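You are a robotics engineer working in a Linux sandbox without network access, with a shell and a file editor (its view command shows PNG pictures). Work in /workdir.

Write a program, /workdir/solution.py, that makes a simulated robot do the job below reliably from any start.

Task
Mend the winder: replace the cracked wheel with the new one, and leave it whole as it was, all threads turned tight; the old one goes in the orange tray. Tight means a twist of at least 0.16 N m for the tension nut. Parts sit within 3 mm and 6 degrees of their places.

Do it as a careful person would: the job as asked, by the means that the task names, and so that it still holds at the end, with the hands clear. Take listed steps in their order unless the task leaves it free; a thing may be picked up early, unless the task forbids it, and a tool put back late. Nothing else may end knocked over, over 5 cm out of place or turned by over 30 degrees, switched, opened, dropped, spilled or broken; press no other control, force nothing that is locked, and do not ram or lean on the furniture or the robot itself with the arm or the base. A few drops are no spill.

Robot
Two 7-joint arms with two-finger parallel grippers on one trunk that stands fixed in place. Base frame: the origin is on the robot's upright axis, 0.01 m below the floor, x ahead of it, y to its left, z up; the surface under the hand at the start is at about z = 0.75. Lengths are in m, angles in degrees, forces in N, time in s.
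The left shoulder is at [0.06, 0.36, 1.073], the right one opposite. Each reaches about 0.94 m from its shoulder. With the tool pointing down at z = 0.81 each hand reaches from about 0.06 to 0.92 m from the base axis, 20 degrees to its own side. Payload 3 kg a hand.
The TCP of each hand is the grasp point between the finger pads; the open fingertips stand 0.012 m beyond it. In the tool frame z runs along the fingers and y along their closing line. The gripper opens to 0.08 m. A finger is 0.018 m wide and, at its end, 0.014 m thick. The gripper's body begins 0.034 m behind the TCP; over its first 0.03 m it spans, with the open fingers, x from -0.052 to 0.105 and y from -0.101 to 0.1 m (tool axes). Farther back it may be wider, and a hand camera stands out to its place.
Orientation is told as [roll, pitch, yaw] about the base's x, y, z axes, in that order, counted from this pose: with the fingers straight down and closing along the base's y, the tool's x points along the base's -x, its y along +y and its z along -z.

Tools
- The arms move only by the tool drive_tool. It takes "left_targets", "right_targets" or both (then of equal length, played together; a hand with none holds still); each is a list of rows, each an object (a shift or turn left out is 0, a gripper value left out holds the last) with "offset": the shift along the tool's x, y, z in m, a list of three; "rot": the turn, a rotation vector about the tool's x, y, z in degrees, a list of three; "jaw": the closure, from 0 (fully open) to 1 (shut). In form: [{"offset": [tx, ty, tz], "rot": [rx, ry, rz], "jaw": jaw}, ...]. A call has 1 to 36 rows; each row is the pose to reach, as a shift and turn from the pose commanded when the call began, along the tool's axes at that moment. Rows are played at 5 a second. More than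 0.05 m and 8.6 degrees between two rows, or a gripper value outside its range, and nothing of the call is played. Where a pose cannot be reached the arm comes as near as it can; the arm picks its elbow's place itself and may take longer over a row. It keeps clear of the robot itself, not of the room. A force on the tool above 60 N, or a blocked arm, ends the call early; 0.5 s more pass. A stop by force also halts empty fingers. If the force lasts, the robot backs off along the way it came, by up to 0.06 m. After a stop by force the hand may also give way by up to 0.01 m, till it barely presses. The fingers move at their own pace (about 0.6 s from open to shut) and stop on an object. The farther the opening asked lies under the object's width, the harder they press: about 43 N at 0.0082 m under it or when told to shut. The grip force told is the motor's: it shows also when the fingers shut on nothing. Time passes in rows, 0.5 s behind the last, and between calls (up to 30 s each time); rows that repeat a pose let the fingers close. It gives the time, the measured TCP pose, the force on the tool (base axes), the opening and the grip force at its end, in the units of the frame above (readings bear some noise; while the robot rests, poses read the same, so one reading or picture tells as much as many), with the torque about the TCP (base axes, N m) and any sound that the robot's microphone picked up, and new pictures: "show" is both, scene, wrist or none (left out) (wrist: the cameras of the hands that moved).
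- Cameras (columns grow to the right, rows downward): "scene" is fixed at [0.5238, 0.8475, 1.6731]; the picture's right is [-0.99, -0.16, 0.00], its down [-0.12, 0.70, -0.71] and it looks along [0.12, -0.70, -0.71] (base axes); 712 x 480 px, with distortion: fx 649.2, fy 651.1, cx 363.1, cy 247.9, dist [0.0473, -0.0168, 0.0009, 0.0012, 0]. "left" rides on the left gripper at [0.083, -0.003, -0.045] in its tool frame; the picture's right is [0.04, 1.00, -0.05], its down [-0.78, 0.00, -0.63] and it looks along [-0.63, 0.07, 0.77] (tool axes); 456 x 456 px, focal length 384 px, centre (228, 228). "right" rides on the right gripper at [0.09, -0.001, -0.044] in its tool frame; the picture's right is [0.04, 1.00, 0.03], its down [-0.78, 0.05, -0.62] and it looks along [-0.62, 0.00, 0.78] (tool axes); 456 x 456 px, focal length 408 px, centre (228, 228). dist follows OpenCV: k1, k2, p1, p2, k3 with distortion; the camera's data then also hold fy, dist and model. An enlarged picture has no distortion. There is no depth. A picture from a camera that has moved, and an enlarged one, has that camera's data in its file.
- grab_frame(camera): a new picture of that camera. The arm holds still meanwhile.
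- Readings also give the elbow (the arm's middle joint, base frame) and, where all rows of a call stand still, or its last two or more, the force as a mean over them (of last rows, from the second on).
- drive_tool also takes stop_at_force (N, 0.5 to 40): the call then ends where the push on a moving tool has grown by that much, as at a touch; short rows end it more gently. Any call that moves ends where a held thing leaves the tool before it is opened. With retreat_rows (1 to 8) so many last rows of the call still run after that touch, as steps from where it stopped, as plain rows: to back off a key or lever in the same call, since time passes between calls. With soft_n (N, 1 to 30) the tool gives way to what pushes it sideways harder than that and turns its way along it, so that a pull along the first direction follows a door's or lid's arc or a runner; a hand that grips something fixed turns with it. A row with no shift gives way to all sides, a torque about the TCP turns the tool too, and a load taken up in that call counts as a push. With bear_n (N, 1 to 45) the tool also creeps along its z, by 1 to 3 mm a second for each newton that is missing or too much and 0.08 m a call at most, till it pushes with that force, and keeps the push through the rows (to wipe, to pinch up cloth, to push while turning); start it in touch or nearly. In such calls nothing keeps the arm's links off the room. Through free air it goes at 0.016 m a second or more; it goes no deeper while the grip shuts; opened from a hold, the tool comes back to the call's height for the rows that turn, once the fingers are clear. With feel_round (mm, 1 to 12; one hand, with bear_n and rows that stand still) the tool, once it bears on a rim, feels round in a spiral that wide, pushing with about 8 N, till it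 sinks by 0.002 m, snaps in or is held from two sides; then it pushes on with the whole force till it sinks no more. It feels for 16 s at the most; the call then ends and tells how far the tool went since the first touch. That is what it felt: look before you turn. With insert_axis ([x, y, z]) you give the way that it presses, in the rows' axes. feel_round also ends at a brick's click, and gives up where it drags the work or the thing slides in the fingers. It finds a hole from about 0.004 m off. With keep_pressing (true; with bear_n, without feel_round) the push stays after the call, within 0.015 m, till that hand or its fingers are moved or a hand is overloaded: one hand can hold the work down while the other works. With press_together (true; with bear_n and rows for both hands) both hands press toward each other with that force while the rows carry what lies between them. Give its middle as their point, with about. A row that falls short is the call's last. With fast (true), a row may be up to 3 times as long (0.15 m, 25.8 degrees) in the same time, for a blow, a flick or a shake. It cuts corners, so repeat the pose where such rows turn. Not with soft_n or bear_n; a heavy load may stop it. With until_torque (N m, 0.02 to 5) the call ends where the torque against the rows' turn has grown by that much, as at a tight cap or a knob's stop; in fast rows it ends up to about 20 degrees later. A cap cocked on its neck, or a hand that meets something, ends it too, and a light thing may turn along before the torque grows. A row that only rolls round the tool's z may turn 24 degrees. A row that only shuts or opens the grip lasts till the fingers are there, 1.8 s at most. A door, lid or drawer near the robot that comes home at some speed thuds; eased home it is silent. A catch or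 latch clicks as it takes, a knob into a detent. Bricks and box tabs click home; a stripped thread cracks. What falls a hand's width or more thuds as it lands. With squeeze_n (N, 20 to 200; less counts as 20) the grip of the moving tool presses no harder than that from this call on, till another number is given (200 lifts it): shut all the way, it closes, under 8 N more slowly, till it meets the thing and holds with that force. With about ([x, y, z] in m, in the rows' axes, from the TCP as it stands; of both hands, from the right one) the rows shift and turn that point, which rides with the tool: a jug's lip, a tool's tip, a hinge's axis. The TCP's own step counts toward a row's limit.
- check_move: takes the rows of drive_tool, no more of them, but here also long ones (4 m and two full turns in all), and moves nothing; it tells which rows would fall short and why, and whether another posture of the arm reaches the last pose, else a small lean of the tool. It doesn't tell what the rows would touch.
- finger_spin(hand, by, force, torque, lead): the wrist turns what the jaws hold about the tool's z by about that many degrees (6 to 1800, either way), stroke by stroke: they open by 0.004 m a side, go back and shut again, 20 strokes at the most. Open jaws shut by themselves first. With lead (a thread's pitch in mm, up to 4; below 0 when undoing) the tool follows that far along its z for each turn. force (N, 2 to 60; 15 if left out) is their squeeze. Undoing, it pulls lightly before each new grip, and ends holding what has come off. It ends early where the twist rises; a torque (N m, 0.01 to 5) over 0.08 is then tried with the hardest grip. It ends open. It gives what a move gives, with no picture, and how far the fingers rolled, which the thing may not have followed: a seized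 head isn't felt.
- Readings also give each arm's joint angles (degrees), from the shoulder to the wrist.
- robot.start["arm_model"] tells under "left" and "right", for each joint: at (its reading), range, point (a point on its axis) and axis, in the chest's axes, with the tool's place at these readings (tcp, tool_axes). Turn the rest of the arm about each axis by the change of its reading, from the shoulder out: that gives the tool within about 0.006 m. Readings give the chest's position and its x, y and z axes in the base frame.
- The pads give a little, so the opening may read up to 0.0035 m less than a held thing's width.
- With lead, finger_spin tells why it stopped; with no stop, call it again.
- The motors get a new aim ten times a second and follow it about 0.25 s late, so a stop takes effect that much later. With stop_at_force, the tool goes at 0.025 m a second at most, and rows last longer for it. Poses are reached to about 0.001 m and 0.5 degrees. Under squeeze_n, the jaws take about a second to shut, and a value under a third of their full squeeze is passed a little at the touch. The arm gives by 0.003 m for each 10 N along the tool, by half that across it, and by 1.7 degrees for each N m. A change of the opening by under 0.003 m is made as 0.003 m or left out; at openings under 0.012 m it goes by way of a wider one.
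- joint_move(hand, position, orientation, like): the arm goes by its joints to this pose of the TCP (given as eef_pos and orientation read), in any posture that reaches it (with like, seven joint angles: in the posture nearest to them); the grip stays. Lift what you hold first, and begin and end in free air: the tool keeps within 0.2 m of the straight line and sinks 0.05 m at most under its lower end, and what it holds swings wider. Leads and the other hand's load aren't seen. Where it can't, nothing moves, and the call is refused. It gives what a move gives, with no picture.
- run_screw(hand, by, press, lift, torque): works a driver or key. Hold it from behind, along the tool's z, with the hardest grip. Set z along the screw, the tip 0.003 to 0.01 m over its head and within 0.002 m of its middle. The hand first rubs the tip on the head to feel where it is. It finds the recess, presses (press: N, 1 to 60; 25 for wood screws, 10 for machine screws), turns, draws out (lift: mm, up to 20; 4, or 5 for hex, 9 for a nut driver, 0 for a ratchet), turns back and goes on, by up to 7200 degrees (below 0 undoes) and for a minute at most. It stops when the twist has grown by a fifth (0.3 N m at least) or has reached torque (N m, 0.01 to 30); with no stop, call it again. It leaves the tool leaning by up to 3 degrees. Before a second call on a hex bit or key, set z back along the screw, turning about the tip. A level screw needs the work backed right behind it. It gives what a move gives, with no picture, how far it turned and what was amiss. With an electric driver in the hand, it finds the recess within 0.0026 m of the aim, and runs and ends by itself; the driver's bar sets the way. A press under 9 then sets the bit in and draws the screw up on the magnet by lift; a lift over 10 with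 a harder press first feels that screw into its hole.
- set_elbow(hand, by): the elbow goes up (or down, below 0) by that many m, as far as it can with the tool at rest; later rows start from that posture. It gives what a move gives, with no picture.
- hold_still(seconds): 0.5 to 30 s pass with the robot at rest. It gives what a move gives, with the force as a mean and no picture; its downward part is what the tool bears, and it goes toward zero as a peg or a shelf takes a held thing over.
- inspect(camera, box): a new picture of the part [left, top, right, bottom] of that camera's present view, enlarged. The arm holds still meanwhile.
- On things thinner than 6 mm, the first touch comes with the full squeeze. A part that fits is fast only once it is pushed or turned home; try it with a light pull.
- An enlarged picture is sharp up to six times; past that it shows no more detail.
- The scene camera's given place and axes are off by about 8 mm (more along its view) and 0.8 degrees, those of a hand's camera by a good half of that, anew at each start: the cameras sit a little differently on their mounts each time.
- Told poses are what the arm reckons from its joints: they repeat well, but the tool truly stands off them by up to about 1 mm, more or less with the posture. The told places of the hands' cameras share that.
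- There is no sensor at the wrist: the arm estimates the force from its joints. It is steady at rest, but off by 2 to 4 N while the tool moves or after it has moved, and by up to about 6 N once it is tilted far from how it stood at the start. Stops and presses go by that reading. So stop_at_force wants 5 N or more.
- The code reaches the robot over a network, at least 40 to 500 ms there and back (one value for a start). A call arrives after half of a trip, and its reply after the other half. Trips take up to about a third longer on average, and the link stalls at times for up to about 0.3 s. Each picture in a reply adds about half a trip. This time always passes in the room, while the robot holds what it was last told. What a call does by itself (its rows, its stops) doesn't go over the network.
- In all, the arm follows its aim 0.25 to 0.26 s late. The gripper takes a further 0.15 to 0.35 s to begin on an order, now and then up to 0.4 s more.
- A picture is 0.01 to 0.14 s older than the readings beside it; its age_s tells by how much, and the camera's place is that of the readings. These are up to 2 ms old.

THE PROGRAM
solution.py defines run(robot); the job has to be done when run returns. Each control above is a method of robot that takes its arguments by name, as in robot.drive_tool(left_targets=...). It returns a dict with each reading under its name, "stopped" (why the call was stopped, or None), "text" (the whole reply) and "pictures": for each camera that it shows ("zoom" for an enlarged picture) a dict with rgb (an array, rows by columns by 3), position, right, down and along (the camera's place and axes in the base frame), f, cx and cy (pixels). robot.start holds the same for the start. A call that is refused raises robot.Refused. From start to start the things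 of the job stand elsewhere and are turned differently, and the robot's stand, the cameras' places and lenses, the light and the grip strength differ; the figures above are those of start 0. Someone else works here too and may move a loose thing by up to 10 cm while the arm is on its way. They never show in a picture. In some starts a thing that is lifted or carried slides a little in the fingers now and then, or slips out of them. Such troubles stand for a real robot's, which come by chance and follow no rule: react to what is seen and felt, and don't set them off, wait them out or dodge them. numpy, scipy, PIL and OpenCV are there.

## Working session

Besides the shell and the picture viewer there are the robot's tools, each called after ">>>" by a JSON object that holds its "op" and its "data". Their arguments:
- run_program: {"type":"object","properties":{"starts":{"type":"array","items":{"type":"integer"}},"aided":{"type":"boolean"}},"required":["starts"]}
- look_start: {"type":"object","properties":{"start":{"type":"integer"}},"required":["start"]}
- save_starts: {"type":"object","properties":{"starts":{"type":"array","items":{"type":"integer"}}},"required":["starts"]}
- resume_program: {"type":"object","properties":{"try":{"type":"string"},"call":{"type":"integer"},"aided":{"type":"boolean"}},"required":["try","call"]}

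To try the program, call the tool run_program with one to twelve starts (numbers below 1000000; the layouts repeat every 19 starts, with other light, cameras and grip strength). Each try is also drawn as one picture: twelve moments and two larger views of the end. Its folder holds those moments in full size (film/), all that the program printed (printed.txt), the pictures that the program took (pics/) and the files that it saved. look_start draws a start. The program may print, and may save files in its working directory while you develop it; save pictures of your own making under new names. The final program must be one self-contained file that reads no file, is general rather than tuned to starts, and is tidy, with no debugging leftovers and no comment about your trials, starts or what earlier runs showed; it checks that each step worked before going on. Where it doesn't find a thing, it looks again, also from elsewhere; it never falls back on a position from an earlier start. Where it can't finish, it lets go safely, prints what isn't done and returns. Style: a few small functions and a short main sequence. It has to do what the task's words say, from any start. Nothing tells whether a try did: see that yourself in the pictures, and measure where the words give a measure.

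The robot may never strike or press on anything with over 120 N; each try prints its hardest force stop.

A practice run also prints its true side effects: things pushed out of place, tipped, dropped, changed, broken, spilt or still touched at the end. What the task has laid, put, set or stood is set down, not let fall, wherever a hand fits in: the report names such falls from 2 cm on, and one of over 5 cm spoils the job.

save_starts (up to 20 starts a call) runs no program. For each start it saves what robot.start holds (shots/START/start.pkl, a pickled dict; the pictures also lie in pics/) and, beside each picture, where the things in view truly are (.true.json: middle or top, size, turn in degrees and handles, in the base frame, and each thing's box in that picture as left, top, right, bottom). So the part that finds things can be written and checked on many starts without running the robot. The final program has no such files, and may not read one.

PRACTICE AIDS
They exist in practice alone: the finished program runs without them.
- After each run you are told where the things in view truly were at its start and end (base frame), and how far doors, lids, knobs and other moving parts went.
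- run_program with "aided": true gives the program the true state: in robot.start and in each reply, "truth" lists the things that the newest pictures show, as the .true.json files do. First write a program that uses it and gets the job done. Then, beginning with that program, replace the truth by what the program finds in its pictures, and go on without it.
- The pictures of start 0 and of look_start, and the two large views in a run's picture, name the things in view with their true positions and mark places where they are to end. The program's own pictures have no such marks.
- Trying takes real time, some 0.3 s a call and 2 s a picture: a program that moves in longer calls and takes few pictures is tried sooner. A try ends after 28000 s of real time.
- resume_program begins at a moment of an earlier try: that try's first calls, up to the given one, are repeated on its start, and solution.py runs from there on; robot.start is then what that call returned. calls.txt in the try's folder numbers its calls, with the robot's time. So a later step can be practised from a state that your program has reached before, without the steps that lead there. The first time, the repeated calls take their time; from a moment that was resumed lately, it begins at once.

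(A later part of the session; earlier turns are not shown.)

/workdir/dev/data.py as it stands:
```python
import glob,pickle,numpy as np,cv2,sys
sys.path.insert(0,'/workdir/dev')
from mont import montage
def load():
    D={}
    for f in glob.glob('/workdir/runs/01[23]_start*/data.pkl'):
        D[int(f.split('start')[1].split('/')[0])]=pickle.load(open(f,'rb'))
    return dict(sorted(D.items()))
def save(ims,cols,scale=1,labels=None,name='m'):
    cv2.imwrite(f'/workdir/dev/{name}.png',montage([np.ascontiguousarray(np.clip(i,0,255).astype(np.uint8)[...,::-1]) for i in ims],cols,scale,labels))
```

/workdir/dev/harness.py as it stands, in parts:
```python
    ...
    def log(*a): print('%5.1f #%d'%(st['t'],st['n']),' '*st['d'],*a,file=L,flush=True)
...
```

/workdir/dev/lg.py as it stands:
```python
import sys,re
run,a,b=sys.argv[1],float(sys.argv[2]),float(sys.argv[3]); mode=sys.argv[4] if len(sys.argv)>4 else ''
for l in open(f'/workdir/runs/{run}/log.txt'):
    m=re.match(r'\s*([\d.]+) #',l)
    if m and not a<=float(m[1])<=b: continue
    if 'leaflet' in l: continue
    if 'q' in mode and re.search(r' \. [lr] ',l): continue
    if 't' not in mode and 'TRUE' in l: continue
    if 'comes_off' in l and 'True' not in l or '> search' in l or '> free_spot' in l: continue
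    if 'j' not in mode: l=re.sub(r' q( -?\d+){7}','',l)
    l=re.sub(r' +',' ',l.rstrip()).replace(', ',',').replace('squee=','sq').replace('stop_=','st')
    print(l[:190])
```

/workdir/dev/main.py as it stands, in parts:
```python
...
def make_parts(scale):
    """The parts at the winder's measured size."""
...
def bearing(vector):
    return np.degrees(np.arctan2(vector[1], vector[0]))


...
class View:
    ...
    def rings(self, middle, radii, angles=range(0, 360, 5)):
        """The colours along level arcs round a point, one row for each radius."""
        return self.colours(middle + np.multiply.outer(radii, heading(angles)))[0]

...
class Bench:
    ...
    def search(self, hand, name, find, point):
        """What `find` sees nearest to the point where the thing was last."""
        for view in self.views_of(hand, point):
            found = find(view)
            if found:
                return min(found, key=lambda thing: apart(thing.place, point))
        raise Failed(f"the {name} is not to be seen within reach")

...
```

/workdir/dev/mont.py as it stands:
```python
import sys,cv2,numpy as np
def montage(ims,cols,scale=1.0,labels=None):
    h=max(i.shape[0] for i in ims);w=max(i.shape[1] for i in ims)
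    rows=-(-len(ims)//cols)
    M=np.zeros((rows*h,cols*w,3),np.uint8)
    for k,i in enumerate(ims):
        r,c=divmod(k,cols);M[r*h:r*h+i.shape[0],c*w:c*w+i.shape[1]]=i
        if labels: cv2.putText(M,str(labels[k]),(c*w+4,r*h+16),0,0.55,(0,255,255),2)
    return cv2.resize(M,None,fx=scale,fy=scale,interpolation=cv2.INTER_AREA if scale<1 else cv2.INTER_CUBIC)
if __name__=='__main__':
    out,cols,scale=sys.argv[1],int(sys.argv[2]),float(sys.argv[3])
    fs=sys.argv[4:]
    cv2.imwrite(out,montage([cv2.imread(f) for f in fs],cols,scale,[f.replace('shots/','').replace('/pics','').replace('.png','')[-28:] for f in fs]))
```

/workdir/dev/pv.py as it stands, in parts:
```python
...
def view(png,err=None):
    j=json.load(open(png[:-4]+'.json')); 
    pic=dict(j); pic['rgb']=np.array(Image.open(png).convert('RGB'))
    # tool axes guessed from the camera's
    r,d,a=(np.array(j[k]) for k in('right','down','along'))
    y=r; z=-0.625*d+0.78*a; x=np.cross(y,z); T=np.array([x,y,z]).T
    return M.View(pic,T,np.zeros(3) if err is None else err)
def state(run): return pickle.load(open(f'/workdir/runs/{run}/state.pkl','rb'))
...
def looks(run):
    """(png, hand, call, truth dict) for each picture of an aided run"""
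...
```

>>> {"op": "run_program", "data": {"starts": [112,113,114,115,116,117,118,119,120,121,122,123]}}

```text
start 112: the program ran to its end; ended at 781 s after 388 calls; force stops 0; side effects: none; picture: runs/035_start112/film.png
truly, at the start (base frame, m): bobbin winder middle [0.767, -0.038, 0.794], turned -83.0 degrees; new wheel middle [0.78, -0.175, 0.751], turned -114.0 degrees; pressure disc middle [0.767, -0.038, 0.812], turned -83.0 degrees; tension spring middle [0.767, -0.038, 0.825], turned -83.0 degrees; tension nut middle [0.767, -0.038, 0.842], turned -83.0 degrees; cracked wheel middle [0.767, -0.038, 0.801], turned -83.0 degrees; orange tray top [0.751, 0.156, 0.748], turned -84.0 degrees; orange tray middle [0.751, 0.156, 0.758], turned -84.0 degrees; binding nut middle [0.736, 0.332, 0.766], turned -83.0 degrees
truly, at the end (base frame, m): bobbin winder middle [0.767, -0.038, 0.794], turned -83.0 degrees; new wheel middle [0.766, -0.038, 0.801], turned -138.0 degrees; pressure disc middle [0.766, -0.038, 0.812], turned -27.0 degrees; tension spring middle [0.766, -0.038, 0.825], turned -33.0 degrees; tension nut middle [0.767, -0.038, 0.842], turned -150.0 degrees; cracked wheel middle [0.757, 0.154, 0.755], turned 27.0 degrees; orange tray top [0.752, 0.156, 0.749], turned -84.0 degrees

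start 113: the program ran to its end; ended at 756 s after 397 calls; force stops 0; side effects: none; picture: runs/035_start113/film.png
truly, at the start (base frame, m): bobbin winder middle [0.554, -0.116, 0.8], turned -81.0 degrees; new wheel middle [0.458, -0.052, 0.755], turned 40.0 degrees; pressure disc middle [0.554, -0.116, 0.818], turned -81.0 degrees; tension spring middle [0.554, -0.116, 0.831], turned -81.0 degrees; tension nut middle [0.554, -0.116, 0.848], turned -81.0 degrees; cracked wheel middle [0.554, -0.116, 0.807], turned -81.0 degrees; orange tray top [0.586, 0.111, 0.753], turned -98.0 degrees; orange tray middle [0.586, 0.111, 0.762], turned -98.0 degrees; cone holder middle [0.563, -0.403, 0.765], turned -132.0 degrees; leaflet middle [0.881, 0.024, 0.882], turned -96.0 degrees; cone pad middle [0.567, -0.507, 0.753], turned -96.0 degrees; cone holder middle [0.735, -0.434, 0.765], turned -96.0 degrees
truly, at the end (base frame, m): bobbin winder middle [0.555, -0.115, 0.8], turned -81.0 degrees; binding nut middle [0.593, 0.492, 0.773], turned -103.0 degrees; cone holder middle [0.563, -0.403, 0.765], turned -132.0 degrees; cone pad middle [0.567, -0.507, 0.753], turned -96.0 degrees; cone pad middle [0.558, -0.597, 0.753], turned -96.0 degrees; cream cotton swatch middle [0.613, 0.574, 0.768], turned -103.0 degrees

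start 114: the program ran to its end; ended at 273 s after 153 calls; force stops 0; side effects: none; picture: runs/035_start114/film.png
truly, at the start (base frame, m): bobbin winder middle [0.659, -0.044, 0.796], turned -59.0 degrees; new wheel middle [0.712, -0.176, 0.756], turned -62.0 degrees; pressure disc middle [0.659, -0.044, 0.813], turned -59.0 degrees; tension spring middle [0.659, -0.044, 0.825], turned -59.0 degrees; tension nut middle [0.659, -0.044, 0.841], turned -59.0 degrees; cracked wheel middle [0.659, -0.044, 0.803], turned -59.0 degrees; orange tray top [0.67, 0.192, 0.754], turned -114.0 degrees; binding nut middle [0.699, 0.396, 0.774], turned -104.0 degrees; orange tray middle [0.67, 0.192, 0.762], turned -114.0 degrees; binding strip middle [0.81, 0.369, 0.771], turned -104.0 degrees; card rest middle [0.77, 0.428, 0.758], turned -104.0 degrees; cream cotton swatch middle [0.722, 0.488, 0.768], turned -104.0 degrees; purple lining swatch middle [0.865, 0.453, 0.768], turned -104.0 degrees; swatch book back middle [0.802, 0.59, 0.77], turned -100.0 degrees
truly, at the end (base frame, m): bobbin winder middle [0.659, -0.043, 0.796], turned -59.0 degrees; new wheel middle [0.712, -0.176, 0.756], turned -62.0 degrees; pressure disc middle [0.659, -0.043, 0.813], turned -59.0 degrees; tension spring middle [0.659, -0.043, 0.825], turned -59.0 degrees; tension nut middle [0.563, -0.115, 0.757], turned 161.0 degrees; cracked wheel middle [0.659, -0.043, 0.803], turned -59.0 degrees; orange tray top [0.67, 0.192, 0.754], turned -114.0 degrees; cone holder middle [0.64, -0.536, 0.766], turned -71.0 degrees
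Stopped: the tension nut clings to the fingers. Not done: take off the nut, take off the spring, take off the disc, put the cracked wheel in the tray, fit the new wheel, refit the disc, refit the spring, screw the nut tight.

start 115: the program ran to its end; ended at 747 s after 389 calls; force stops 0; side effects: none; picture: runs/035_start115/film.png
truly, at the start (base frame, m): bobbin winder middle [0.738, -0.065, 0.792], turned -111.0 degrees; new wheel middle [0.505, 0.0, 0.75], turned -137.0 degrees; pressure disc middle [0.738, -0.065, 0.809], turned -111.0 degrees; tension spring middle [0.738, -0.065, 0.822], turned -111.0 degrees; tension nut middle [0.738, -0.065, 0.838], turned -111.0 degrees; cracked wheel middle [0.738, -0.065, 0.799], turned -111.0 degrees; orange tray top [0.59, 0.22, 0.748], turned -87.0 degrees; orange tray middle [0.59, 0.22, 0.757], turned -87.0 degrees; binding strip middle [0.613, 0.384, 0.765], turned -122.0 degrees; purple lining swatch middle [0.693, 0.439, 0.763], turned -122.0 degrees; card rest middle [0.589, 0.452, 0.752], turned -122.0 degrees; cone holder middle [0.744, -0.432, 0.76], turned -113.0 degrees; binding nut middle [0.507, 0.451, 0.768], turned -122.0 degrees; leaflet middle [0.928, 0.019, 0.88], turned -86.0 degrees; cream cotton swatch middle [0.556, 0.526, 0.763], turned -122.0 degrees; cone holder middle [0.892, -0.466, 0.76], turned -44.0 degrees
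truly, at the end (base frame, m): bobbin winder middle [0.739, -0.066, 0.792], turned -104.0 degrees; new wheel middle [0.74, -0.066, 0.799], turned 164.0 degrees; pressure disc middle [0.74, -0.066, 0.809], turned -104.0 degrees; tension spring middle [0.739, -0.066, 0.822], turned -105.0 degrees; tension nut middle [0.739, -0.066, 0.838], turned -60.0 degrees; cracked wheel middle [0.593, 0.224, 0.754], turned -38.0 degrees; orange tray top [0.593, 0.221, 0.748], turned -87.0 degrees; binding nut middle [0.507, 0.451, 0.768], turned -122.0 degrees; cream cotton swatch middle [0.556, 0.526, 0.763], turned -122.0 degrees; card rest middle [0.589, 0.452, 0.752], turned -122.0 degrees; binding strip middle [0.613, 0.384, 0.765], turned -122.0 degrees

start 116: the program ran to its end; ended at 698 s after 370 calls; force stops 0; side effects: none; picture: runs/035_start116/film.png
truly, at the start (base frame, m): bobbin winder middle [0.763, 0.165, 0.801], turned -86.0 degrees; new wheel middle [0.812, -0.033, 0.754], turned -18.0 degrees; pressure disc middle [0.763, 0.165, 0.819], turned -86.0 degrees; tension spring middle [0.763, 0.165, 0.833], turned -86.0 degrees; tension nut middle [0.763, 0.165, 0.851], turned -86.0 degrees; cracked wheel middle [0.763, 0.165, 0.808], turned -86.0 degrees; orange tray top [0.687, 0.377, 0.751], turned -96.0 degrees; binding nut middle [0.613, 0.566, 0.771], turned -88.0 degrees; orange tray middle [0.687, 0.377, 0.76], turned -96.0 degrees; cream cotton swatch middle [0.61, 0.652, 0.765], turned -88.0 degrees; binding strip middle [0.724, 0.57, 0.768], turned -88.0 degrees; card rest middle [0.672, 0.611, 0.756], turned -88.0 degrees
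truly, at the end (base frame, m): bobbin winder middle [0.763, 0.165, 0.801], turned -86.0 degrees; new wheel middle [0.763, 0.164, 0.808], turned 24.0 degrees; pressure disc middle [0.763, 0.164, 0.819], turned -86.0 degrees; tension spring middle [0.763, 0.165, 0.833], turned -87.0 degrees; tension nut middle [0.763, 0.165, 0.851], turned 65.0 degrees; cracked wheel middle [0.689, 0.376, 0.758], turned -67.0 degrees; orange tray top [0.688, 0.376, 0.751], turned -96.0 degrees; binding nut middle [0.613, 0.566, 0.771], turned -88.0 degrees

start 117: the program ran to its end; ended at 872 s after 362 calls; force stops 0; side effects: none; picture: runs/035_start117/film.png
truly, at the start (base frame, m): bobbin winder middle [0.667, -0.032, 0.8], turned -96.0 degrees; new wheel middle [0.602, -0.227, 0.754], turned 111.0 degrees; pressure disc middle [0.667, -0.032, 0.818], turned -96.0 degrees; tension spring middle [0.667, -0.032, 0.832], turned -96.0 degrees; tension nut middle [0.667, -0.032, 0.85], turned -96.0 degrees; cracked wheel middle [0.667, -0.032, 0.807], turned -96.0 degrees; orange tray top [0.654, 0.175, 0.751], turned -96.0 degrees; orange tray middle [0.654, 0.175, 0.76], turned -96.0 degrees; binding nut middle [0.623, 0.404, 0.77], turned -113.0 degrees; binding strip middle [0.729, 0.36, 0.766], turned -113.0 degrees; card rest middle [0.697, 0.42, 0.755], turned -113.0 degrees; cream cotton swatch middle [0.657, 0.483, 0.764], turned -113.0 degrees; purple lining swatch middle [0.794, 0.426, 0.764], turned -113.0 degrees; cone holder middle [0.707, -0.502, 0.765], turned -58.0 degrees; leaflet middle [0.969, 0.089, 0.889], turned -102.0 degrees
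truly, at the end (base frame, m): bobbin winder middle [0.666, -0.031, 0.8], turned -93.0 degrees; new wheel middle [0.666, -0.031, 0.807], turned 61.0 degrees; pressure disc middle [0.666, -0.032, 0.818], turned -88.0 degrees; tension spring middle [0.666, -0.031, 0.832], turned -88.0 degrees; tension nut middle [0.666, -0.031, 0.85], turned -136.0 degrees; cracked wheel middle [0.658, 0.172, 0.758], turned -107.0 degrees; orange tray top [0.655, 0.175, 0.751], turned -96.0 degrees

start 118: the program ran to its end; ended at 719 s after 395 calls; force stops 0; side effects: none; picture: runs/035_start118/film.png
truly, at the start (base frame, m): bobbin winder middle [0.617, 0.012, 0.786], turned -55.0 degrees; new wheel middle [0.65, -0.218, 0.742], turned -125.0 degrees; pressure disc middle [0.617, 0.012, 0.804], turned -55.0 degrees; tension spring middle [0.617, 0.012, 0.817], turned -55.0 degrees; tension nut middle [0.617, 0.012, 0.834], turned -55.0 degrees; cracked wheel middle [0.617, 0.012, 0.793], turned -55.0 degrees; orange tray top [0.57, 0.212, 0.74], turned -86.0 degrees; orange tray middle [0.57, 0.212, 0.749], turned -86.0 degrees; binding strip middle [0.582, 0.411, 0.756], turned -76.0 degrees; binding nut middle [0.472, 0.384, 0.76], turned -76.0 degrees; card rest middle [0.52, 0.445, 0.744], turned -76.0 degrees; purple lining swatch middle [0.592, 0.512, 0.754], turned -76.0 degrees; cream cotton swatch middle [0.45, 0.477, 0.754], turned -76.0 degrees; cone holder middle [0.779, -0.429, 0.752], turned -42.0 degrees; leaflet middle [0.936, 0.056, 0.863], turned -62.0 degrees; cone holder middle [0.882, -0.407, 0.752], turned -62.0 degrees
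truly, at the end (base frame, m): bobbin winder middle [0.617, 0.012, 0.786], turned -55.0 degrees; new wheel middle [0.617, 0.012, 0.793], turned -64.0 degrees; pressure disc middle [0.594, -0.009, 0.792], turned -49.0 degrees; tension spring middle [-0.062, -0.152, 0.054], turned 77.0 degrees; tension nut middle [0.547, -0.11, 0.743], turned -44.0 degrees; cracked wheel middle [0.575, 0.209, 0.746], turned -86.0 degrees; orange tray top [0.57, 0.211, 0.74], turned -86.0 degrees; cream cotton swatch middle [0.45, 0.477, 0.754], turned -76.0 degrees; binding nut middle [0.472, 0.384, 0.76], turned -76.0 degrees; card rest middle [0.52, 0.445, 0.744], turned -76.0 degrees; binding strip middle [0.582, 0.411, 0.756], turned -76.0 degrees; purple lining swatch middle [0.592, 0.512, 0.754], turned -76.0 degrees; swatch book back middle [0.49, 0.632, 0.758], turned -85.0 degrees
Stopped: the tension spring is not to be seen within reach. Not done: refit the spring, screw the nut tight.

start 119: the program ran to its end; ended at 864 s after 436 calls; force stops 0; side effects: none; picture: runs/035_start119/film.png
truly, at the start (base frame, m): bobbin winder middle [0.421, 0.009, 0.784], turned -80.0 degrees; new wheel middle [0.646, -0.092, 0.74], turned 167.0 degrees; pressure disc middle [0.421, 0.009, 0.803], turned -80.0 degrees; tension spring middle [0.421, 0.009, 0.816], turned -80.0 degrees; tension nut middle [0.421, 0.009, 0.833], turned -80.0 degrees; cracked wheel middle [0.421, 0.009, 0.792], turned -80.0 degrees; orange tray top [0.574, 0.131, 0.737], turned -112.0 degrees; cone holder middle [0.662, -0.369, 0.751], turned -110.0 degrees; binding nut middle [0.419, 0.398, 0.756], turned -67.0 degrees; orange tray middle [0.574, 0.131, 0.745],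 turned -112.0 degrees; cone holder middle [0.785, -0.344, 0.751], turned -19.0 degrees; binding strip middle [0.533, 0.446, 0.753], turned -67.0 degrees; card rest middle [0.463, 0.464, 0.741], turned -67.0 degrees; cream cotton swatch middle [0.385, 0.479, 0.751], turned -67.0 degrees; cone pad middle [0.683, -0.503, 0.737], turned -79.0 degrees; cone pad middle [0.771, -0.485, 0.737], turned -79.0 degrees
truly, at the end (base frame, m): bobbin winder middle [0.421, 0.01, 0.784], turned -80.0 degrees; new wheel middle [0.421, 0.01, 0.792], turned -149.0 degrees; pressure disc middle [0.421, 0.01, 0.803], turned -79.0 degrees; tension spring middle [0.421, 0.01, 0.816], turned -79.0 degrees; tension nut middle [0.421, 0.01, 0.833], turned -65.0 degrees; cracked wheel middle [0.578, 0.13, 0.743], turned -109.0 degrees; orange tray top [0.575, 0.131, 0.737], turned -112.0 degrees; cream cotton swatch middle [0.385, 0.479, 0.751], turned -67.0 degrees; binding nut middle [0.419, 0.398, 0.756], turned -67.0 degrees; card rest middle [0.463, 0.464, 0.741], turned -67.0 degrees; binding strip middle [0.533, 0.446, 0.753], turned -67.0 degrees; purple lining swatch middle [0.532, 0.541, 0.751], turned -67.0 degrees; swatch book back middle [0.45, 0.677, 0.752], turned -64.0 degrees

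start 120: the program ran to its end; ended at 764 s after 442 calls; force stops 0; side effects: none; picture: runs/035_start120/film.png
truly, at the start (base frame, m): bobbin winder middle [0.754, 0.055, 0.796], turned -82.0 degrees; new wheel middle [0.608, 0.122, 0.753], turned 69.0 degrees; pressure disc middle [0.754, 0.055, 0.814], turned -82.0 degrees; tension spring middle [0.754, 0.055, 0.827], turned -82.0 degrees; tension nut middle [0.754, 0.055, 0.844], turned -82.0 degrees; cracked wheel middle [0.754, 0.055, 0.804], turned -82.0 degrees; orange tray top [0.623, 0.251, 0.75], turned -88.0 degrees; binding nut middle [0.526, 0.465, 0.77], turned -104.0 degrees; orange tray middle [0.623, 0.251, 0.76], turned -88.0 degrees; binding strip middle [0.635, 0.438, 0.766], turned -104.0 degrees; card rest middle [0.595, 0.492, 0.754], turned -104.0 degrees; purple lining swatch middle [0.688, 0.513, 0.764], turned -104.0 degrees
truly, at the end (base frame, m): bobbin winder middle [0.757, 0.054, 0.796], turned -83.0 degrees; new wheel middle [0.756, 0.054, 0.804], turned 95.0 degrees; pressure disc middle [0.756, 0.054, 0.814], turned -77.0 degrees; tension spring middle [0.758, 0.054, 0.827], turned -83.0 degrees; tension nut middle [0.757, 0.054, 0.844], turned 114.0 degrees; cracked wheel middle [0.627, 0.249, 0.757], turned -81.0 degrees; orange tray top [0.624, 0.251, 0.75], turned -88.0 degrees; card rest middle [0.595, 0.492, 0.754], turned -104.0 degrees; binding strip middle [0.635, 0.438, 0.766], turned -104.0 degrees

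start 121: the program ran to its end; ended at 733 s after 404 calls; force stops 0; side effects: none; picture: runs/035_start121/film.png
truly, at the start (base frame, m): bobbin winder middle [0.646, 0.209, 0.792], turned -30.0 degrees; new wheel middle [0.716, 0.065, 0.748], turned -106.0 degrees; pressure disc middle [0.646, 0.209, 0.809], turned -30.0 degrees; tension spring middle [0.646, 0.209, 0.822], turned -30.0 degrees; tension nut middle [0.646, 0.209, 0.839], turned -30.0 degrees; cracked wheel middle [0.646, 0.209, 0.799], turned -30.0 degrees; orange tray top [0.565, 0.382, 0.745], turned -63.0 degrees; orange tray middle [0.565, 0.382, 0.754], turned -63.0 degrees; binding strip middle [0.55, 0.543, 0.761], turned -99.0 degrees; card rest middle [0.506, 0.596, 0.749], turned -99.0 degrees; purple lining swatch middle [0.598, 0.629, 0.758], turned -99.0 degrees
truly, at the end (base frame, m): bobbin winder middle [0.646, 0.208, 0.792], turned -30.0 degrees; new wheel middle [0.647, 0.207, 0.799], turned -130.0 degrees; pressure disc middle [0.646, 0.208, 0.809], turned -29.0 degrees; tension spring middle [0.647, 0.208, 0.822], turned -30.0 degrees; tension nut middle [0.646, 0.208, 0.839], turned 162.0 degrees; cracked wheel middle [0.57, 0.381, 0.752], turned -83.0 degrees; orange tray top [0.565, 0.382, 0.745], turned -63.0 degrees; binding nut middle [0.437, 0.56, 0.764], turned -99.0 degrees; binding strip middle [0.55, 0.543, 0.761], turned -99.0 degrees; cream cotton swatch middle [0.452, 0.651, 0.758], turned -99.0 degrees; card rest middle [0.506, 0.596, 0.749], turned -99.0 degrees; orange tray middle [0.565, 0.382, 0.754], turned -63.0 degrees; purple lining swatch middle [0.598, 0.629, 0.758], turned -99.0 degrees

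start 122: the program ran to its end; ended at 217 s after 146 calls; force stops 0; side effects: none; picture: runs/035_start122/film.png
truly, at the start (base frame, m): bobbin winder middle [0.658, -0.181, 0.791], turned -79.0 degrees; new wheel middle [0.829, -0.186, 0.745], turned -161.0 degrees; pressure disc middle [0.658, -0.181, 0.81], turned -79.0 degrees; tension spring middle [0.658, -0.181, 0.823], turned -79.0 degrees; tension nut middle [0.658, -0.181, 0.841], turned -79.0 degrees; cracked wheel middle [0.658, -0.181, 0.799], turned -79.0 degrees; orange tray top [0.682, 0.057, 0.742], turned -100.0 degrees; orange tray middle [0.682, 0.057, 0.75], turned -100.0 degrees; binding nut middle [0.71, 0.235, 0.763], turned -124.0 degrees; binding strip middle [0.808, 0.167, 0.76], turned -124.0 degrees; card rest middle [0.79, 0.237, 0.747], turned -124.0 degrees; cream cotton swatch middle [0.764, 0.313, 0.757], turned -124.0 degrees
truly, at the end (base frame, m): bobbin winder middle [0.659, -0.182, 0.791], turned -78.0 degrees; new wheel middle [0.829, -0.186, 0.745], turned -161.0 degrees; pressure disc middle [0.659, -0.182, 0.81], turned -78.0 degrees; tension spring middle [0.659, -0.182, 0.823], turned -78.0 degrees; tension nut middle [0.78, -0.118, 0.747], turned 39.0 degrees; cracked wheel middle [0.659, -0.182, 0.799], turned -78.0 degrees; orange tray top [0.682, 0.057, 0.742], turned -100.0 degrees
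Stopped: the tension nut clings to the fingers. Not done: take off the nut, take off the spring, take off the disc, put the cracked wheel in the tray, fit the new wheel, refit the disc, refit the spring, screw the nut tight.

start 123: the program ran to its end; ended at 339 s after 173 calls; force stops 0; side effects: none; picture: runs/035_start123/film.png
truly, at the start (base frame, m): bobbin winder middle [0.603, 0.007, 0.787], turned -91.0 degrees; new wheel middle [0.634, -0.146, 0.744], turned -168.0 degrees; pressure disc middle [0.603, 0.007, 0.805], turned -91.0 degrees; tension spring middle [0.603, 0.007, 0.817], turned -91.0 degrees; tension nut middle [0.603, 0.007, 0.834], turned -91.0 degrees; cracked wheel middle [0.603, 0.007, 0.794], turned -91.0 degrees; orange tray top [0.639, 0.209, 0.742], turned -74.0 degrees; binding nut middle [0.604, 0.432, 0.762], turned -107.0 degrees; orange tray middle [0.639, 0.209, 0.75], turned -74.0 degrees; binding strip middle [0.713, 0.398, 0.759], turned -107.0 degrees; card rest middle [0.676, 0.454, 0.746], turned -107.0 degrees; cream cotton swatch middle [0.63, 0.514, 0.756], turned -107.0 degrees; purple lining swatch middle [0.771, 0.47, 0.756], turned -107.0 degrees
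truly, at the end (base frame, m): bobbin winder middle [0.602, 0.007, 0.787], turned -91.0 degrees; pressure disc middle [0.602, 0.007, 0.805], turned -91.0 degrees; tension spring middle [0.708, -0.198, 0.747], turned -58.0 degrees; tension nut middle [0.565, -0.206, 0.745], turned 11.0 degrees; cracked wheel middle [0.602, 0.007, 0.794], turned -91.0 degrees; orange tray top [0.639, 0.209, 0.742], turned -74.0 degrees; binding nut middle [0.604, 0.432, 0.762], turned -107.0 degrees; cream cotton swatch middle [0.63, 0.514, 0.756], turned -107.0 degrees
Stopped: the tension spring clings to the fingers. Not done: take off the spring, take off the disc, put the cracked wheel in the tray, fit the new wheel, refit the disc, refit the spring, screw the nut tight.
```

```bash
cd /workdir && python dev/sm.py 035 | cut -c1-330; for s in 112 113 114 115 116 117 118 119 120 121 122 123; do echo -n "$s: "; grep -h "> release\|STAY" runs/035_start$s/log.txt | awk '/release/{split($6,a,"[");printf "| %s ",a[1]} /STAY/{printf "%s/%s ",$(NF-1),$NF}'; echo; done
```

```text
035_start112 780.5 #388  END cpu 9 picks 7 dyaw [] tq 0.11 0.18 0.3 0.42 | 259.2:stay50.7/66.0 
035_start113 755.7 #397  END cpu 9 picks 4 dyaw [] tq 0.22 0.24 0.23 0.65 | 565.2:tightenX 644.2:tightenX 
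035_start114 273.0 #153  END cpu 6 picks 0 dyaw [] tq | 231.8:stay11.3/10.2 239.1:stay13.5/10.6 246.5:stay12.5/10.4 253.8:stay14.0/13.5 260.9:stay12.6/12.0 264.9:Failed@release Stopped: the tension nut clings to the fingers. Not done: take off the nut, take off the spring, take off the disc, put the cracked wheel in the tray,
035_start115 746.8 #389  END cpu 8 picks 4 dyaw [] tq -0.02 -0.1 0.11 0.46 | 261.0:stay42.4/41.4 266.8:stay40.2/35.8 272.4:stay37.0/34.6 278.0:stay40.9/42.8 563.7:tightenX 
035_start116 698.0 #370  END cpu 8 picks 5 dyaw [] tq 0.27 0.24 0.16 0.69 | 203.7:stay11.7/15.6 233.7:stay28.0/26.1 239.8:stay26.9/27.5 304.3:stay27.1/7.0 637.6:tightenX 
035_start117 871.4 #362  END cpu 9 picks 6 dyaw [] tq 0.0 0.01 0.02 0.53 | 260.8:stay24.2/31.5 299.2:stay69.4/82.9 
035_start118 718.8 #395  END cpu 14 picks 10 dyaw [] tq | 210.8:stay16.1/15.0 217.1:stay13.5/14.8 249.9:stay44.6/44.9 324.2:stay22.6/30.7 503.8:Slipped@fit_spring 521.4:take_offX 713.8:Failed@search Stopped: the tension spring is not to be seen within reach. Not done: refit the spring, screw the nut tight.
035_start119 863.8 #436  END cpu 8 picks 4 dyaw [] tq -0.22 -0.05 -0.02 0.45 | 240.7:stay12.8/14.6 280.2:stay41.5/43.1 601.5:tightenX 682.5:tightenX 744.4:tightenX 782.9:tightenX 
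035_start120 763.7 #442  END cpu 8 picks 4 dyaw [] tq 0.0 0.03 0.21 0.37 | 219.1:stay13.0/14.3 247.9:stay27.6/27.7 279.7:stay38.6/41.7 315.2:stay21.8/26.0 505.9:tightenX 573.9:tightenX 593.9:tightenX 663.4:tightenX 686.7:tightenX 
035_start121 733.4 #404  END cpu 8 picks 4 dyaw [] tq -0.08 0.04 0.07 0.8 | 246.2:stay31.6/43.2 343.1:spiral 378.5:spiral 525.6:tightenX 552.4:tightenX 678.2:tightenX 
035_start122 216.5 #146  END cpu 6 picks 0 dyaw [] tq | 182.4:stay11.5/11.2 187.8:stay11.0/9.2 193.3:stay11.6/11.1 198.8:stay10.7/8.5 204.1:stay13.0/12.1 207.2:Failed@release Stopped: the tension nut clings to the fingers. Not done: take off the nut, take off the spring, take off the disc, put the cracked wheel in the tray,
035_start123 338.7 #173  END cpu 7 picks 0 dyaw [] tq | 294.4:stay54.3/40.9 301.7:stay58.7/42.0 309.1:stay61.6/51.3 316.9:stay60.0/47.1 324.9:stay53.0/38.9 330.2:Failed@release Stopped: the tension spring clings to the fingers. Not done: take off the spring, take off the disc, put the cracked wheel in the tray, fit the new wh
112: 18.0/34.6 | nut 5.6/51.4 | spring 50.7/66.0 | disc 8.5/48.2 | wheel 12.6/45.3 | wheel 18.6/32.1 
113: 11.5/36.1 | nut 5.8/25.9 | spring 42.9/76.1 | disc 12.4/43.3 | wheel 9.9/40.2 
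114: 16.0/37.1 | nut 11.3/10.2 13.5/10.6 12.5/10.4 14.0/13.5 12.6/12.0 
115: 17.8/30.0 | nut 17.7/27.4 | spring 42.4/41.4 40.2/35.8 37.0/34.6 40.9/42.8 | disc 8.7/44.9 | wheel 15.0/30.8 
116: 13.6/29.6 | nut 11.7/15.6 | spring 28.0/26.1 26.9/27.5 | disc 15.7/40.7 | wheel 27.1/7.0 16.8/34.4 | wheel 13.6/30.4 
117: 11.1/33.2 | nut 24.2/31.5 | spring 69.4/82.9 | disc 16.4/62.4 | wheel 20.9/38.8 | wheel 11.2/38.0 
118: 19.8/31.0 | nut 16.1/15.0 13.5/14.8 | spring 44.6/44.9 | disc 25.5/44.7 | wheel 22.6/30.7 | wheel 13.2/52.5 
119: 16.7/36.1 | nut 12.8/14.6 | spring 41.5/43.1 | disc 20.0/40.5 | wheel 16.6/30.0 
120: 26.6/38.4 | nut 13.0/14.3 | spring 27.6/27.7 | disc 38.6/41.7 | wheel 21.8/26.0 
121: 12.5/31.7 | nut 17.9/49.7 | spring 31.6/43.2 | disc 14.2/49.5 | wheel 11.3/35.2 
122: 13.9/35.8 | nut 11.5/11.2 11.0/9.2 11.6/11.1 10.7/8.5 13.0/12.1 
123: 13.6/33.3 | nut 25.9/38.0 | spring 54.3/40.9 58.7/42.0 61.6/51.3 60.0/47.1 53.0/38.9 
```

```bash
cd /workdir && cat > dev/t13.py <<'EOF'
import sys; sys.path.insert(0,'/workdir/dev')
from pv import *
from data import save
def pairs(run):
    d='/workdir/runs/'+run; L={c:p for p,h,c,t in looks(run)}; out=[]; cur=None
    for l in open(d+'/log.txt'):
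        m=re.search(r'> release (\w+) (\w+)\[(.*?)\]',l)
        if m: cur=(m[1],m[2],np.array(m[3].split(),float))
        if '< release' in l: cur=None
        if 'STAY' in l and cur:
            c=int(re.search(r'#(\d+)',l)[1]); out.append((*cur,L[c-2],L[c],l.split()[-2:]))
    return out
if __name__=='__main__':
    I=[];T=[]
    for run,k in (('114',0),('122',0),('123',1),('120',2),('116',4),('115',1)):
        p=pairs('035_start'+run)[k]
        for f in p[3:5]: I.append(np.array(Image.open(f).convert('RGB'))[200:,50:400]); T.append(run+' '+p[1])
    save(I,4,1,T)
EOF
python dev/t13.py
```

```text
(no output)
```

View /workdir/dev/m.png

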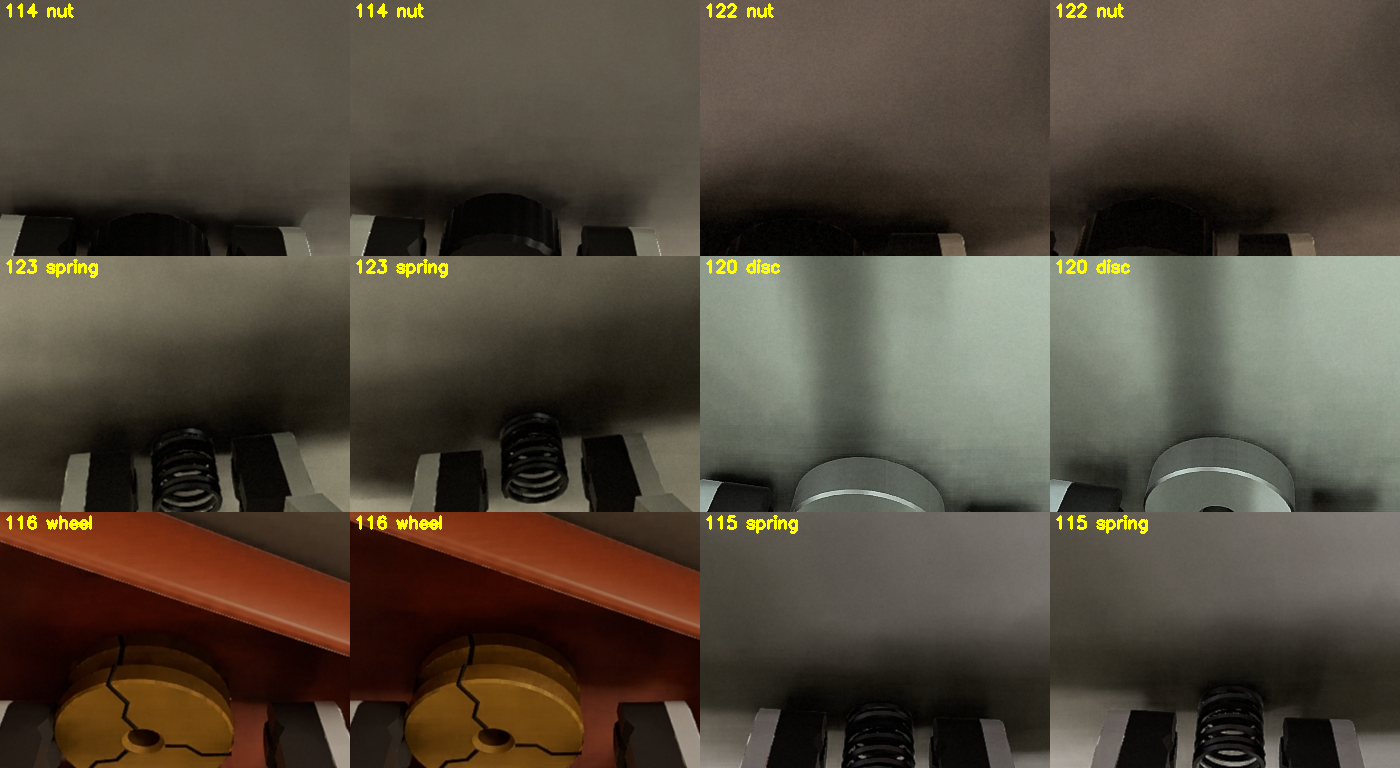

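```bash
cd /workdir && cat > dev/t14.py <<'EOF'
from t13 import *
def score(low,high,point,radius,mode):
    carried = high.eye + (point - low.eye) @ low.axes.T @ high.axes
    radii=np.linspace(0,radius,41); near=M.bearing(low.eye-point)+np.arange(-50,51,5)
    f=(lambda x:x) if mode==0 else (lambda x: M.ndimage.gaussian_filter(np.sqrt(x),(2,1,0),(1,0,0))*100) if mode==1 else (lambda x: np.log(x+5)*100)
    return [np.std(f(high.rings(p,radii,near))-f(low.rings(point,radii,near))) for p in (point,carried)]
for run in ['035_start%d'%k for k in range(112,124)]:
    s=state(run); P=M.make_parts(s['scale']); out=[]
    for h,n,place,a,b,sc in pairs(run):
        p={'nut':P.nut,'spring':P.spring,'disc':P.disc,'wheel':P.new_wheel}[n]
        lo,hi=view(a,s['err'][h]),view(b,s['err'][h])
        out.append(n[0]+':'+','.join('%.2f'%np.divide(*score(lo,hi,place,p.radius+0.004,m)) for m in (0,1,2)))
    print(run[-3:],*out)
EOF
cd dev && python t14.py; cd ..; python dev/lg.py 035_start118 440 530 | cut -c1-170
```

```text
112 n:0.31,0.24,0.25 s:0.38,0.55,0.56 d:0.50,0.51,0.45 w:0.22,0.21,0.32 w:0.46,0.54,0.53
113 n:0.28,0.18,0.32 s:0.69,0.70,0.63 d:0.58,0.49,0.50 w:0.47,0.37,0.62
114 n:0.28,0.45,0.34 n:0.37,0.37,0.25 n:0.24,0.29,0.23 n:0.21,0.34,0.23 n:0.19,0.39,0.24
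115 n:0.73,0.65,0.56 s:0.70,0.86,0.70 s:0.43,0.33,0.44 s:0.83,1.02,0.80 s:1.08,1.14,1.07 d:0.55,0.50,0.46 w:0.42,0.40,0.45
116 n:0.21,0.27,0.23 s:0.33,0.30,0.36 s:0.34,0.29,0.32 d:0.53,0.43,0.33 w:1.06,1.42,1.20 w:0.37,0.36,0.44 w:0.25,0.16,0.23
117 n:0.15,0.25,0.20 s:0.42,0.61,0.59 d:0.48,0.42,0.37 w:0.36,0.36,0.39 w:0.43,0.42,0.54
118 n:0.30,0.31,0.38 n:0.28,0.35,0.36 s:0.38,0.36,0.42 d:0.39,0.25,0.36 w:0.51,0.55,0.61 w:0.52,0.30,0.40
119 n:0.25,0.23,0.30 s:0.46,0.79,0.71 d:0.91,0.81,0.84 w:0.32,0.24,0.36
120 n:0.21,0.20,0.25 s:0.50,0.49,0.53 d:0.73,0.63,0.67 w:0.63,0.76,0.66
121 n:0.22,0.31,0.30 s:0.88,1.13,0.92 d:0.52,0.57,0.48 w:0.45,0.42,0.52
122 n:0.66,0.79,0.67 n:0.61,0.80,0.70 n:0.78,0.71,0.63 n:0.58,0.77,0.63 n:0.59,0.78,0.65
123 n:0.35,0.65,0.43 s:0.34,0.37,0.42 s:0.44,0.54,0.48 s:0.37,0.36,0.40 s:0.39,0.37,0.40 s:0.54,0.43,0.47
440.6 #242 . l 19 st6 0.6928 0.1305 h0.0137 [0.0,0.0,-125.1] F [1.6,-0.2,1.1] Mz 0.1 w 0.0433 0.0
442.1 #243 . l 1 sq30 0.6928 0.1306 h0.0139 [0.1,0.0,-125.1] F [1.7,-0.2,1.2] Mz 0.1 w 0.0311 29.8
444.2 #244 . l 7 0.6931 0.1307 h0.1451 [0.1,0.0,-125.1] F [1.0,-2.1,-0.1] Mz 0.09 w 0.0311 29.6
444.2 #244 < pick_up left
444.2 #244 > slide_down left disc[0.6928 0.1306 0.7356]
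449.0 #245 . l 21 0.5921 -0.0039 h0.2056 [0.2,0.3,30.8] F [3.3,-0.1,0.9] Mz 0.26 w 0.0311 29.5
449.0 #246 < search ([0.6167 0.012 0.7809] 30.83 [0.0905 0.1911])
450.7 #247 . l 3 0.6160 0.0127 h0.1442 [0.1,-0.2,30.7] F [-0.1,0.7,0.0] Mz 0.28 w 0.0311 29.8
458.6 #248 . l 36 st6 0.6170 0.0120 h0.0909 [0.1,-0.1,30.7] F [1.8,-1.2,2.0] Mz 0.17 w 0.0311 30.2
461.8 #249 . l 13 st6 0.6167 0.0114 h0.0783 [0.1,-0.1,30.7] F [1.1,-1.4,1.6] Mz 0.21 w 0.0311 30.3 TOUCH
463.2 #250 . l 4 st6 0.6167 0.0115 h0.0783 [0.1,-0.1,30.7] F [1.2,-1.1,1.5] Mz 0.21 w 0.0311 30.6 TOUCH
464.5 #251 . l 1 sq30 0.6167 0.0114 h0.0783 [0.1,-0.1,30.7] F [1.2,-1.1,1.2] Mz 0.22 w 0.0459 0.1
464.5 #251 < slide_down True
464.5 #251 < bring None
464.5 #251 > bring spring[0.7 0.218 0.7356] fit_spring
464.5 #251 > pick_up spring[0.7 0.218 0.7356] left
466.0 #252 . l 4 0.6166 0.0117 h0.1452 [0.1,-0.2,30.7] F [3.8,1.3,1.1] Mz 0.12 w 0.0459 0.1
468.1 #253 . l 7 0.7001 0.2177 h0.1450 [0.0,0.0,-12.7] F [2.5,-0.2,-2.0] Mz 0.22 w 0.0459 0.0
469.6 #254 . l 1 sq30 0.6999 0.2179 h0.1446 [0.0,0.0,-12.7] F [2.8,0.3,-1.9] Mz 0.14 w 0.0289 0.1
469.6 #255 < search ([0.6982 0.2173 0.7537] 160 (0.01699 0.02514))
471.1 #256 . l 2 0.6987 0.2175 h0.1443 [0.0,0.0,-12.2] F [3.0,0.0,-0.4] Mz 0.07 w 0.0289 0.1
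472.7 #257 . l 5 0.6977 0.2162 h0.0783 [0.0,0.1,-12.7] F [-0.1,-0.4,1.9] Mz 0.19 w 0.0289 0.1
478.3 #259 . l 23 st6 0.6988 0.2173 h0.0155 [0.0,0.1,-12.7] F [1.1,0.7,0.8] Mz 0.2 w 0.0289 0.0
480.2 #260 . l 1 sq30 0.6988 0.2173 h0.0154 [0.0,0.1,-12.7] F [1.1,0.7,0.9] Mz 0.21 w 0.0159 30.4
482.3 #261 . l 7 0.6978 0.2180 h0.1445 [0.0,-0.1,-12.7] F [1.8,-1.0,-0.1] Mz -0.02 w 0.0159 30.1
482.3 #261 < pick_up left
482.3 #261 > fit_spring left spring[0.6982 0.2173 0.7356]
482.3 #261 > slide_down left spring[0.6982 0.2173 0.7356]
484.7 #262 . l 8 0.5909 -0.0036 h0.2059 [-0.3,0.0,30.6] F [3.1,-0.7,0.2] Mz 0.11 w 0.0159 30.9
484.7 #263 < search ([0.6167 0.012 0.7809] 30.86 [0.0904 0.1909])
486.4 #264 . l 3 0.6169 0.0130 h0.1445 [-0.1,0.0,31.1] F [3.5,-0.9,-1.5] Mz 0.12 w 0.0159 30.6
493.2 #265 . l 36 st6 0.6168 0.0120 h0.1021 [-0.1,0.0,31.1] F [-0.3,1.4,-0.5] Mz 0.2 w 0.0159 30.6 TOUCH
496.2 #266 . l 14 st6 0.6171 0.0121 h0.0879 [0.4,-0.1,31.1] F [0.0,0.1,2.7] Mz 0.12 w 0.0159 30.5 TOUCH
497.7 #267 . l 4 st6 0.6172 0.0119 h0.0878 [-0.2,-0.1,31.1] F [1.3,-0.4,7.4] Mz 0.09 w 0.0159 31.1
499.4 #268 . l 1 sq30 0.6173 0.0121 h0.0878 [-0.1,0.0,31.1] F [-0.6,-0.2,1.7] Mz 0.02 w 0.0311 0.0
499.4 #268 < slide_down True
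502.7 #269 . l 13 0.6158 0.0117 h0.0832 [-0.1,0.2,-59.3] F [0.3,-1.0,-1.8] Mz 0.04 w 0.0311 0.6
503.8 #270 . l 1 sq30 0.6159 0.0118 h0.0831 [-0.1,0.2,-59.2] F [0.7,-1.9,-1.0] Mz 0.05 w 0.0296 29.5
503.8 #270 ! fit_spring Slipped()
505.2 #271 . l 1 sq30 0.6158 0.0118 h0.0831 [-0.1,0.2,-59.2] F [0.6,-1.9,-1.1] Mz 0.07 w 0.03 21.2
505.2 #271 > take_off spring
506.6 #272 . l 4 0.6154 0.0119 h0.1453 [-0.1,0.3,-59.2] F [-0.1,0.0,-0.1] Mz 0.21 w 0.03 21.1
509.9 #273 . l 13 0.5907 -0.0030 h0.2046 [-0.3,-0.1,30.7] F [2.0,0.5,0.2] Mz 0.11 w 0.03 21.2
509.9 #274 < search ([0.6168 0.0118 0.7809] 30.8 [0.0906 0.1912])
511.9 #275 . l 1 sq30 0.5908 -0.0032 h0.2046 [-0.3,-0.1,31.2] F [3.6,-0.8,0.0] Mz 0.27 w 0.0311 0.0 heard: thud,thud,thud
513.1 #276 . l 3 0.6166 0.0124 h0.1449 [-0.2,0.1,30.7] F [0.6,0.5,-0.9] Mz 0.09 w 0.0311 0.0
518.0 #277 . l 21 st6 0.6173 0.0115 h0.0877 [0.3,-0.1,30.7] F [-1.0,-0.7,0.5] Mz 0.08 w 0.0311 0.1
520.1 #278 . l 1 sq30 0.6173 0.0118 h0.0878 [0.1,-0.1,30.7] F [-1.4,-0.5,-0.2] Mz 0.21 w 0.0056 30.8
521.4 #279 . l 1 sq30 0.6173 0.0117 h0.0878 [0.1,-0.1,30.7] F [-0.4,-2.4,-0.2] Mz 0.24 w 0.0303 0.1
521.4 #279 < take_off None
521.4 #279 > pick_up spring[0.6168 0.0118 0.7356] left
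522.9 #280 . l 4 0.6177 0.0112 h0.1446 [0.1,-0.1,30.7] F [1.2,0.0,-0.7] Mz 0.17 w 0.0303 0.1
524.2 #281 . l 3 0.6163 0.0114 h0.1455 [0.1,0.0,43.0] F [1.3,0.3,-0.5] Mz 0.16 w 0.0303 0.0
525.6 #282 . l 1 sq30 0.6163 0.0114 h0.1456 [0.1,0.0,42.9] F [1.3,0.3,-0.6] Mz 0.18 w 0.0274 0.0
527.4 #284 . l 4 0.6171 0.0126 h0.2597 [0.0,0.0,42.9] F [1.7,-1.6,-0.3] Mz 0.07 w 0.0274 0.0
```

```bash
cd /workdir && grep "#26[5-9] " runs/035_start118/log.txt | cut -c1-260; sed -n '265,270p' runs/035_start118/calls.txt | cut -c1-600; cat > /tmp/q.py <<'EOF'
import glob,re
# feel calls that follow a TOUCH and end without one, at nearly the same height
for f in sorted(glob.glob('/workdir/runs/03*/log.txt')):
    L=[l for l in open(f) if ' . ' in l]
    h=lambda l: float(re.search(r' h(-?\d\.\d+)',l)[1])
    for i in range(1,len(L)-3):
        if 'TOUCH' in L[i-1] and 'stop_' in L[i] and 'TOUCH' not in L[i] and abs(h(L[i])-h(L[i-1]))<0.001:
            print(f.split('/')[-2],L[i].split()[1],[ (h(l),re.search(r'F \[.*?, (\S+)\]',l)[1].split()[-1]) for l in L[i-1:i+4]])
EOF
python /tmp/q.py | head -40
```

```text
493.2 #265       . l 36 stop_=6 0.6168 0.0120 h0.1021 [-0.1, 0.0, 31.1] F [-0.3, 1.4, -0.5] Mz 0.2 w 0.0159 30.6 q 5 41 30 101 -28 45 80 TOUCH
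496.2 #266       . l 14 stop_=6 0.6171 0.0121 h0.0879 [0.4, -0.1, 31.1] F [0.0, 0.1, 2.7] Mz 0.12 w 0.0159 30.5 q 6 43 29 101 -29 44 81 TOUCH
497.7 #267       . l 4 stop_=6 0.6172 0.0119 h0.0878 [-0.2, -0.1, 31.1] F [1.3, -0.4, 7.4] Mz 0.09 w 0.0159 31.1 q 5 43 29 101 -29 44 80
499.4 #268       . l 1 squee=30 0.6173 0.0121 h0.0878 [-0.1, 0.0, 31.1] F [-0.6, -0.2, 1.7] Mz 0.02 w 0.0311 0.0 q 5 43 29 101 -28 44 80
499.4 #268    < slide_down True
502.7 #269      . l 13  0.6158 0.0117 h0.0832 [-0.1, 0.2, -59.3] F [0.3, -1.0, -1.8] Mz 0.04 w 0.0311 0.6 q -6 49 43 100 -43 49 -2
265 493.2 s drive_tool
266 496.2 s drive_tool
267 497.7 s drive_tool
268 499.4 s drive_tool
269 502.7 s drive_tool
270 503.8 s drive_tool
031_start102 #197 [(0.0672, '0.5'), (0.0672, '4.4'), (0.0672, '0.0'), (0.1431, '-1.5'), (0.1451, '-0.7')]
035_start118 #267 [(0.0879, '2.7'), (0.0878, '7.4'), (0.0878, '1.7'), (0.0832, '-1.8'), (0.0831, '-1.0')]
```

```bash
cd /workdir && grep -n "jaws(" dev/main.py
```

```text
382:    def jaws(self, width, squeeze=30):
388:        self.jaws(0, squeeze)
702:    hand.jaws(0.02)
758:    hand.jaws(2 * nut.radius + 0.01)
792:    hand.jaws(2 * part.radius + 0.014)
796:        hand.jaws(2 * part.radius + 0.014)
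836:    hand.jaws(2 * part.radius + 0.012)
854:        hand.jaws(2 * part.radius + 0.012)
866:        hand.jaws(2 * part.radius + 0.008)
906:    hand.jaws(2 * spring.radius + 0.02)
913:    hand.jaws(2 * spring.radius + 0.012)
934:    other.jaws(2 * part.radius + 0.014)
942:    hand.jaws(2 * part.radius + 0.014)
972:    hand.jaws(2 * part.radius + 0.014)
990:        hand.jaws(2 * spring.radius + 0.014)
1044:    hand.jaws(2 * nut.radius + 0.016)
1074:            hand.jaws(2 * part.radius + 0.012)
1088:        hand.jaws(min(hand.read("width") + 0.01, 0.08))
```

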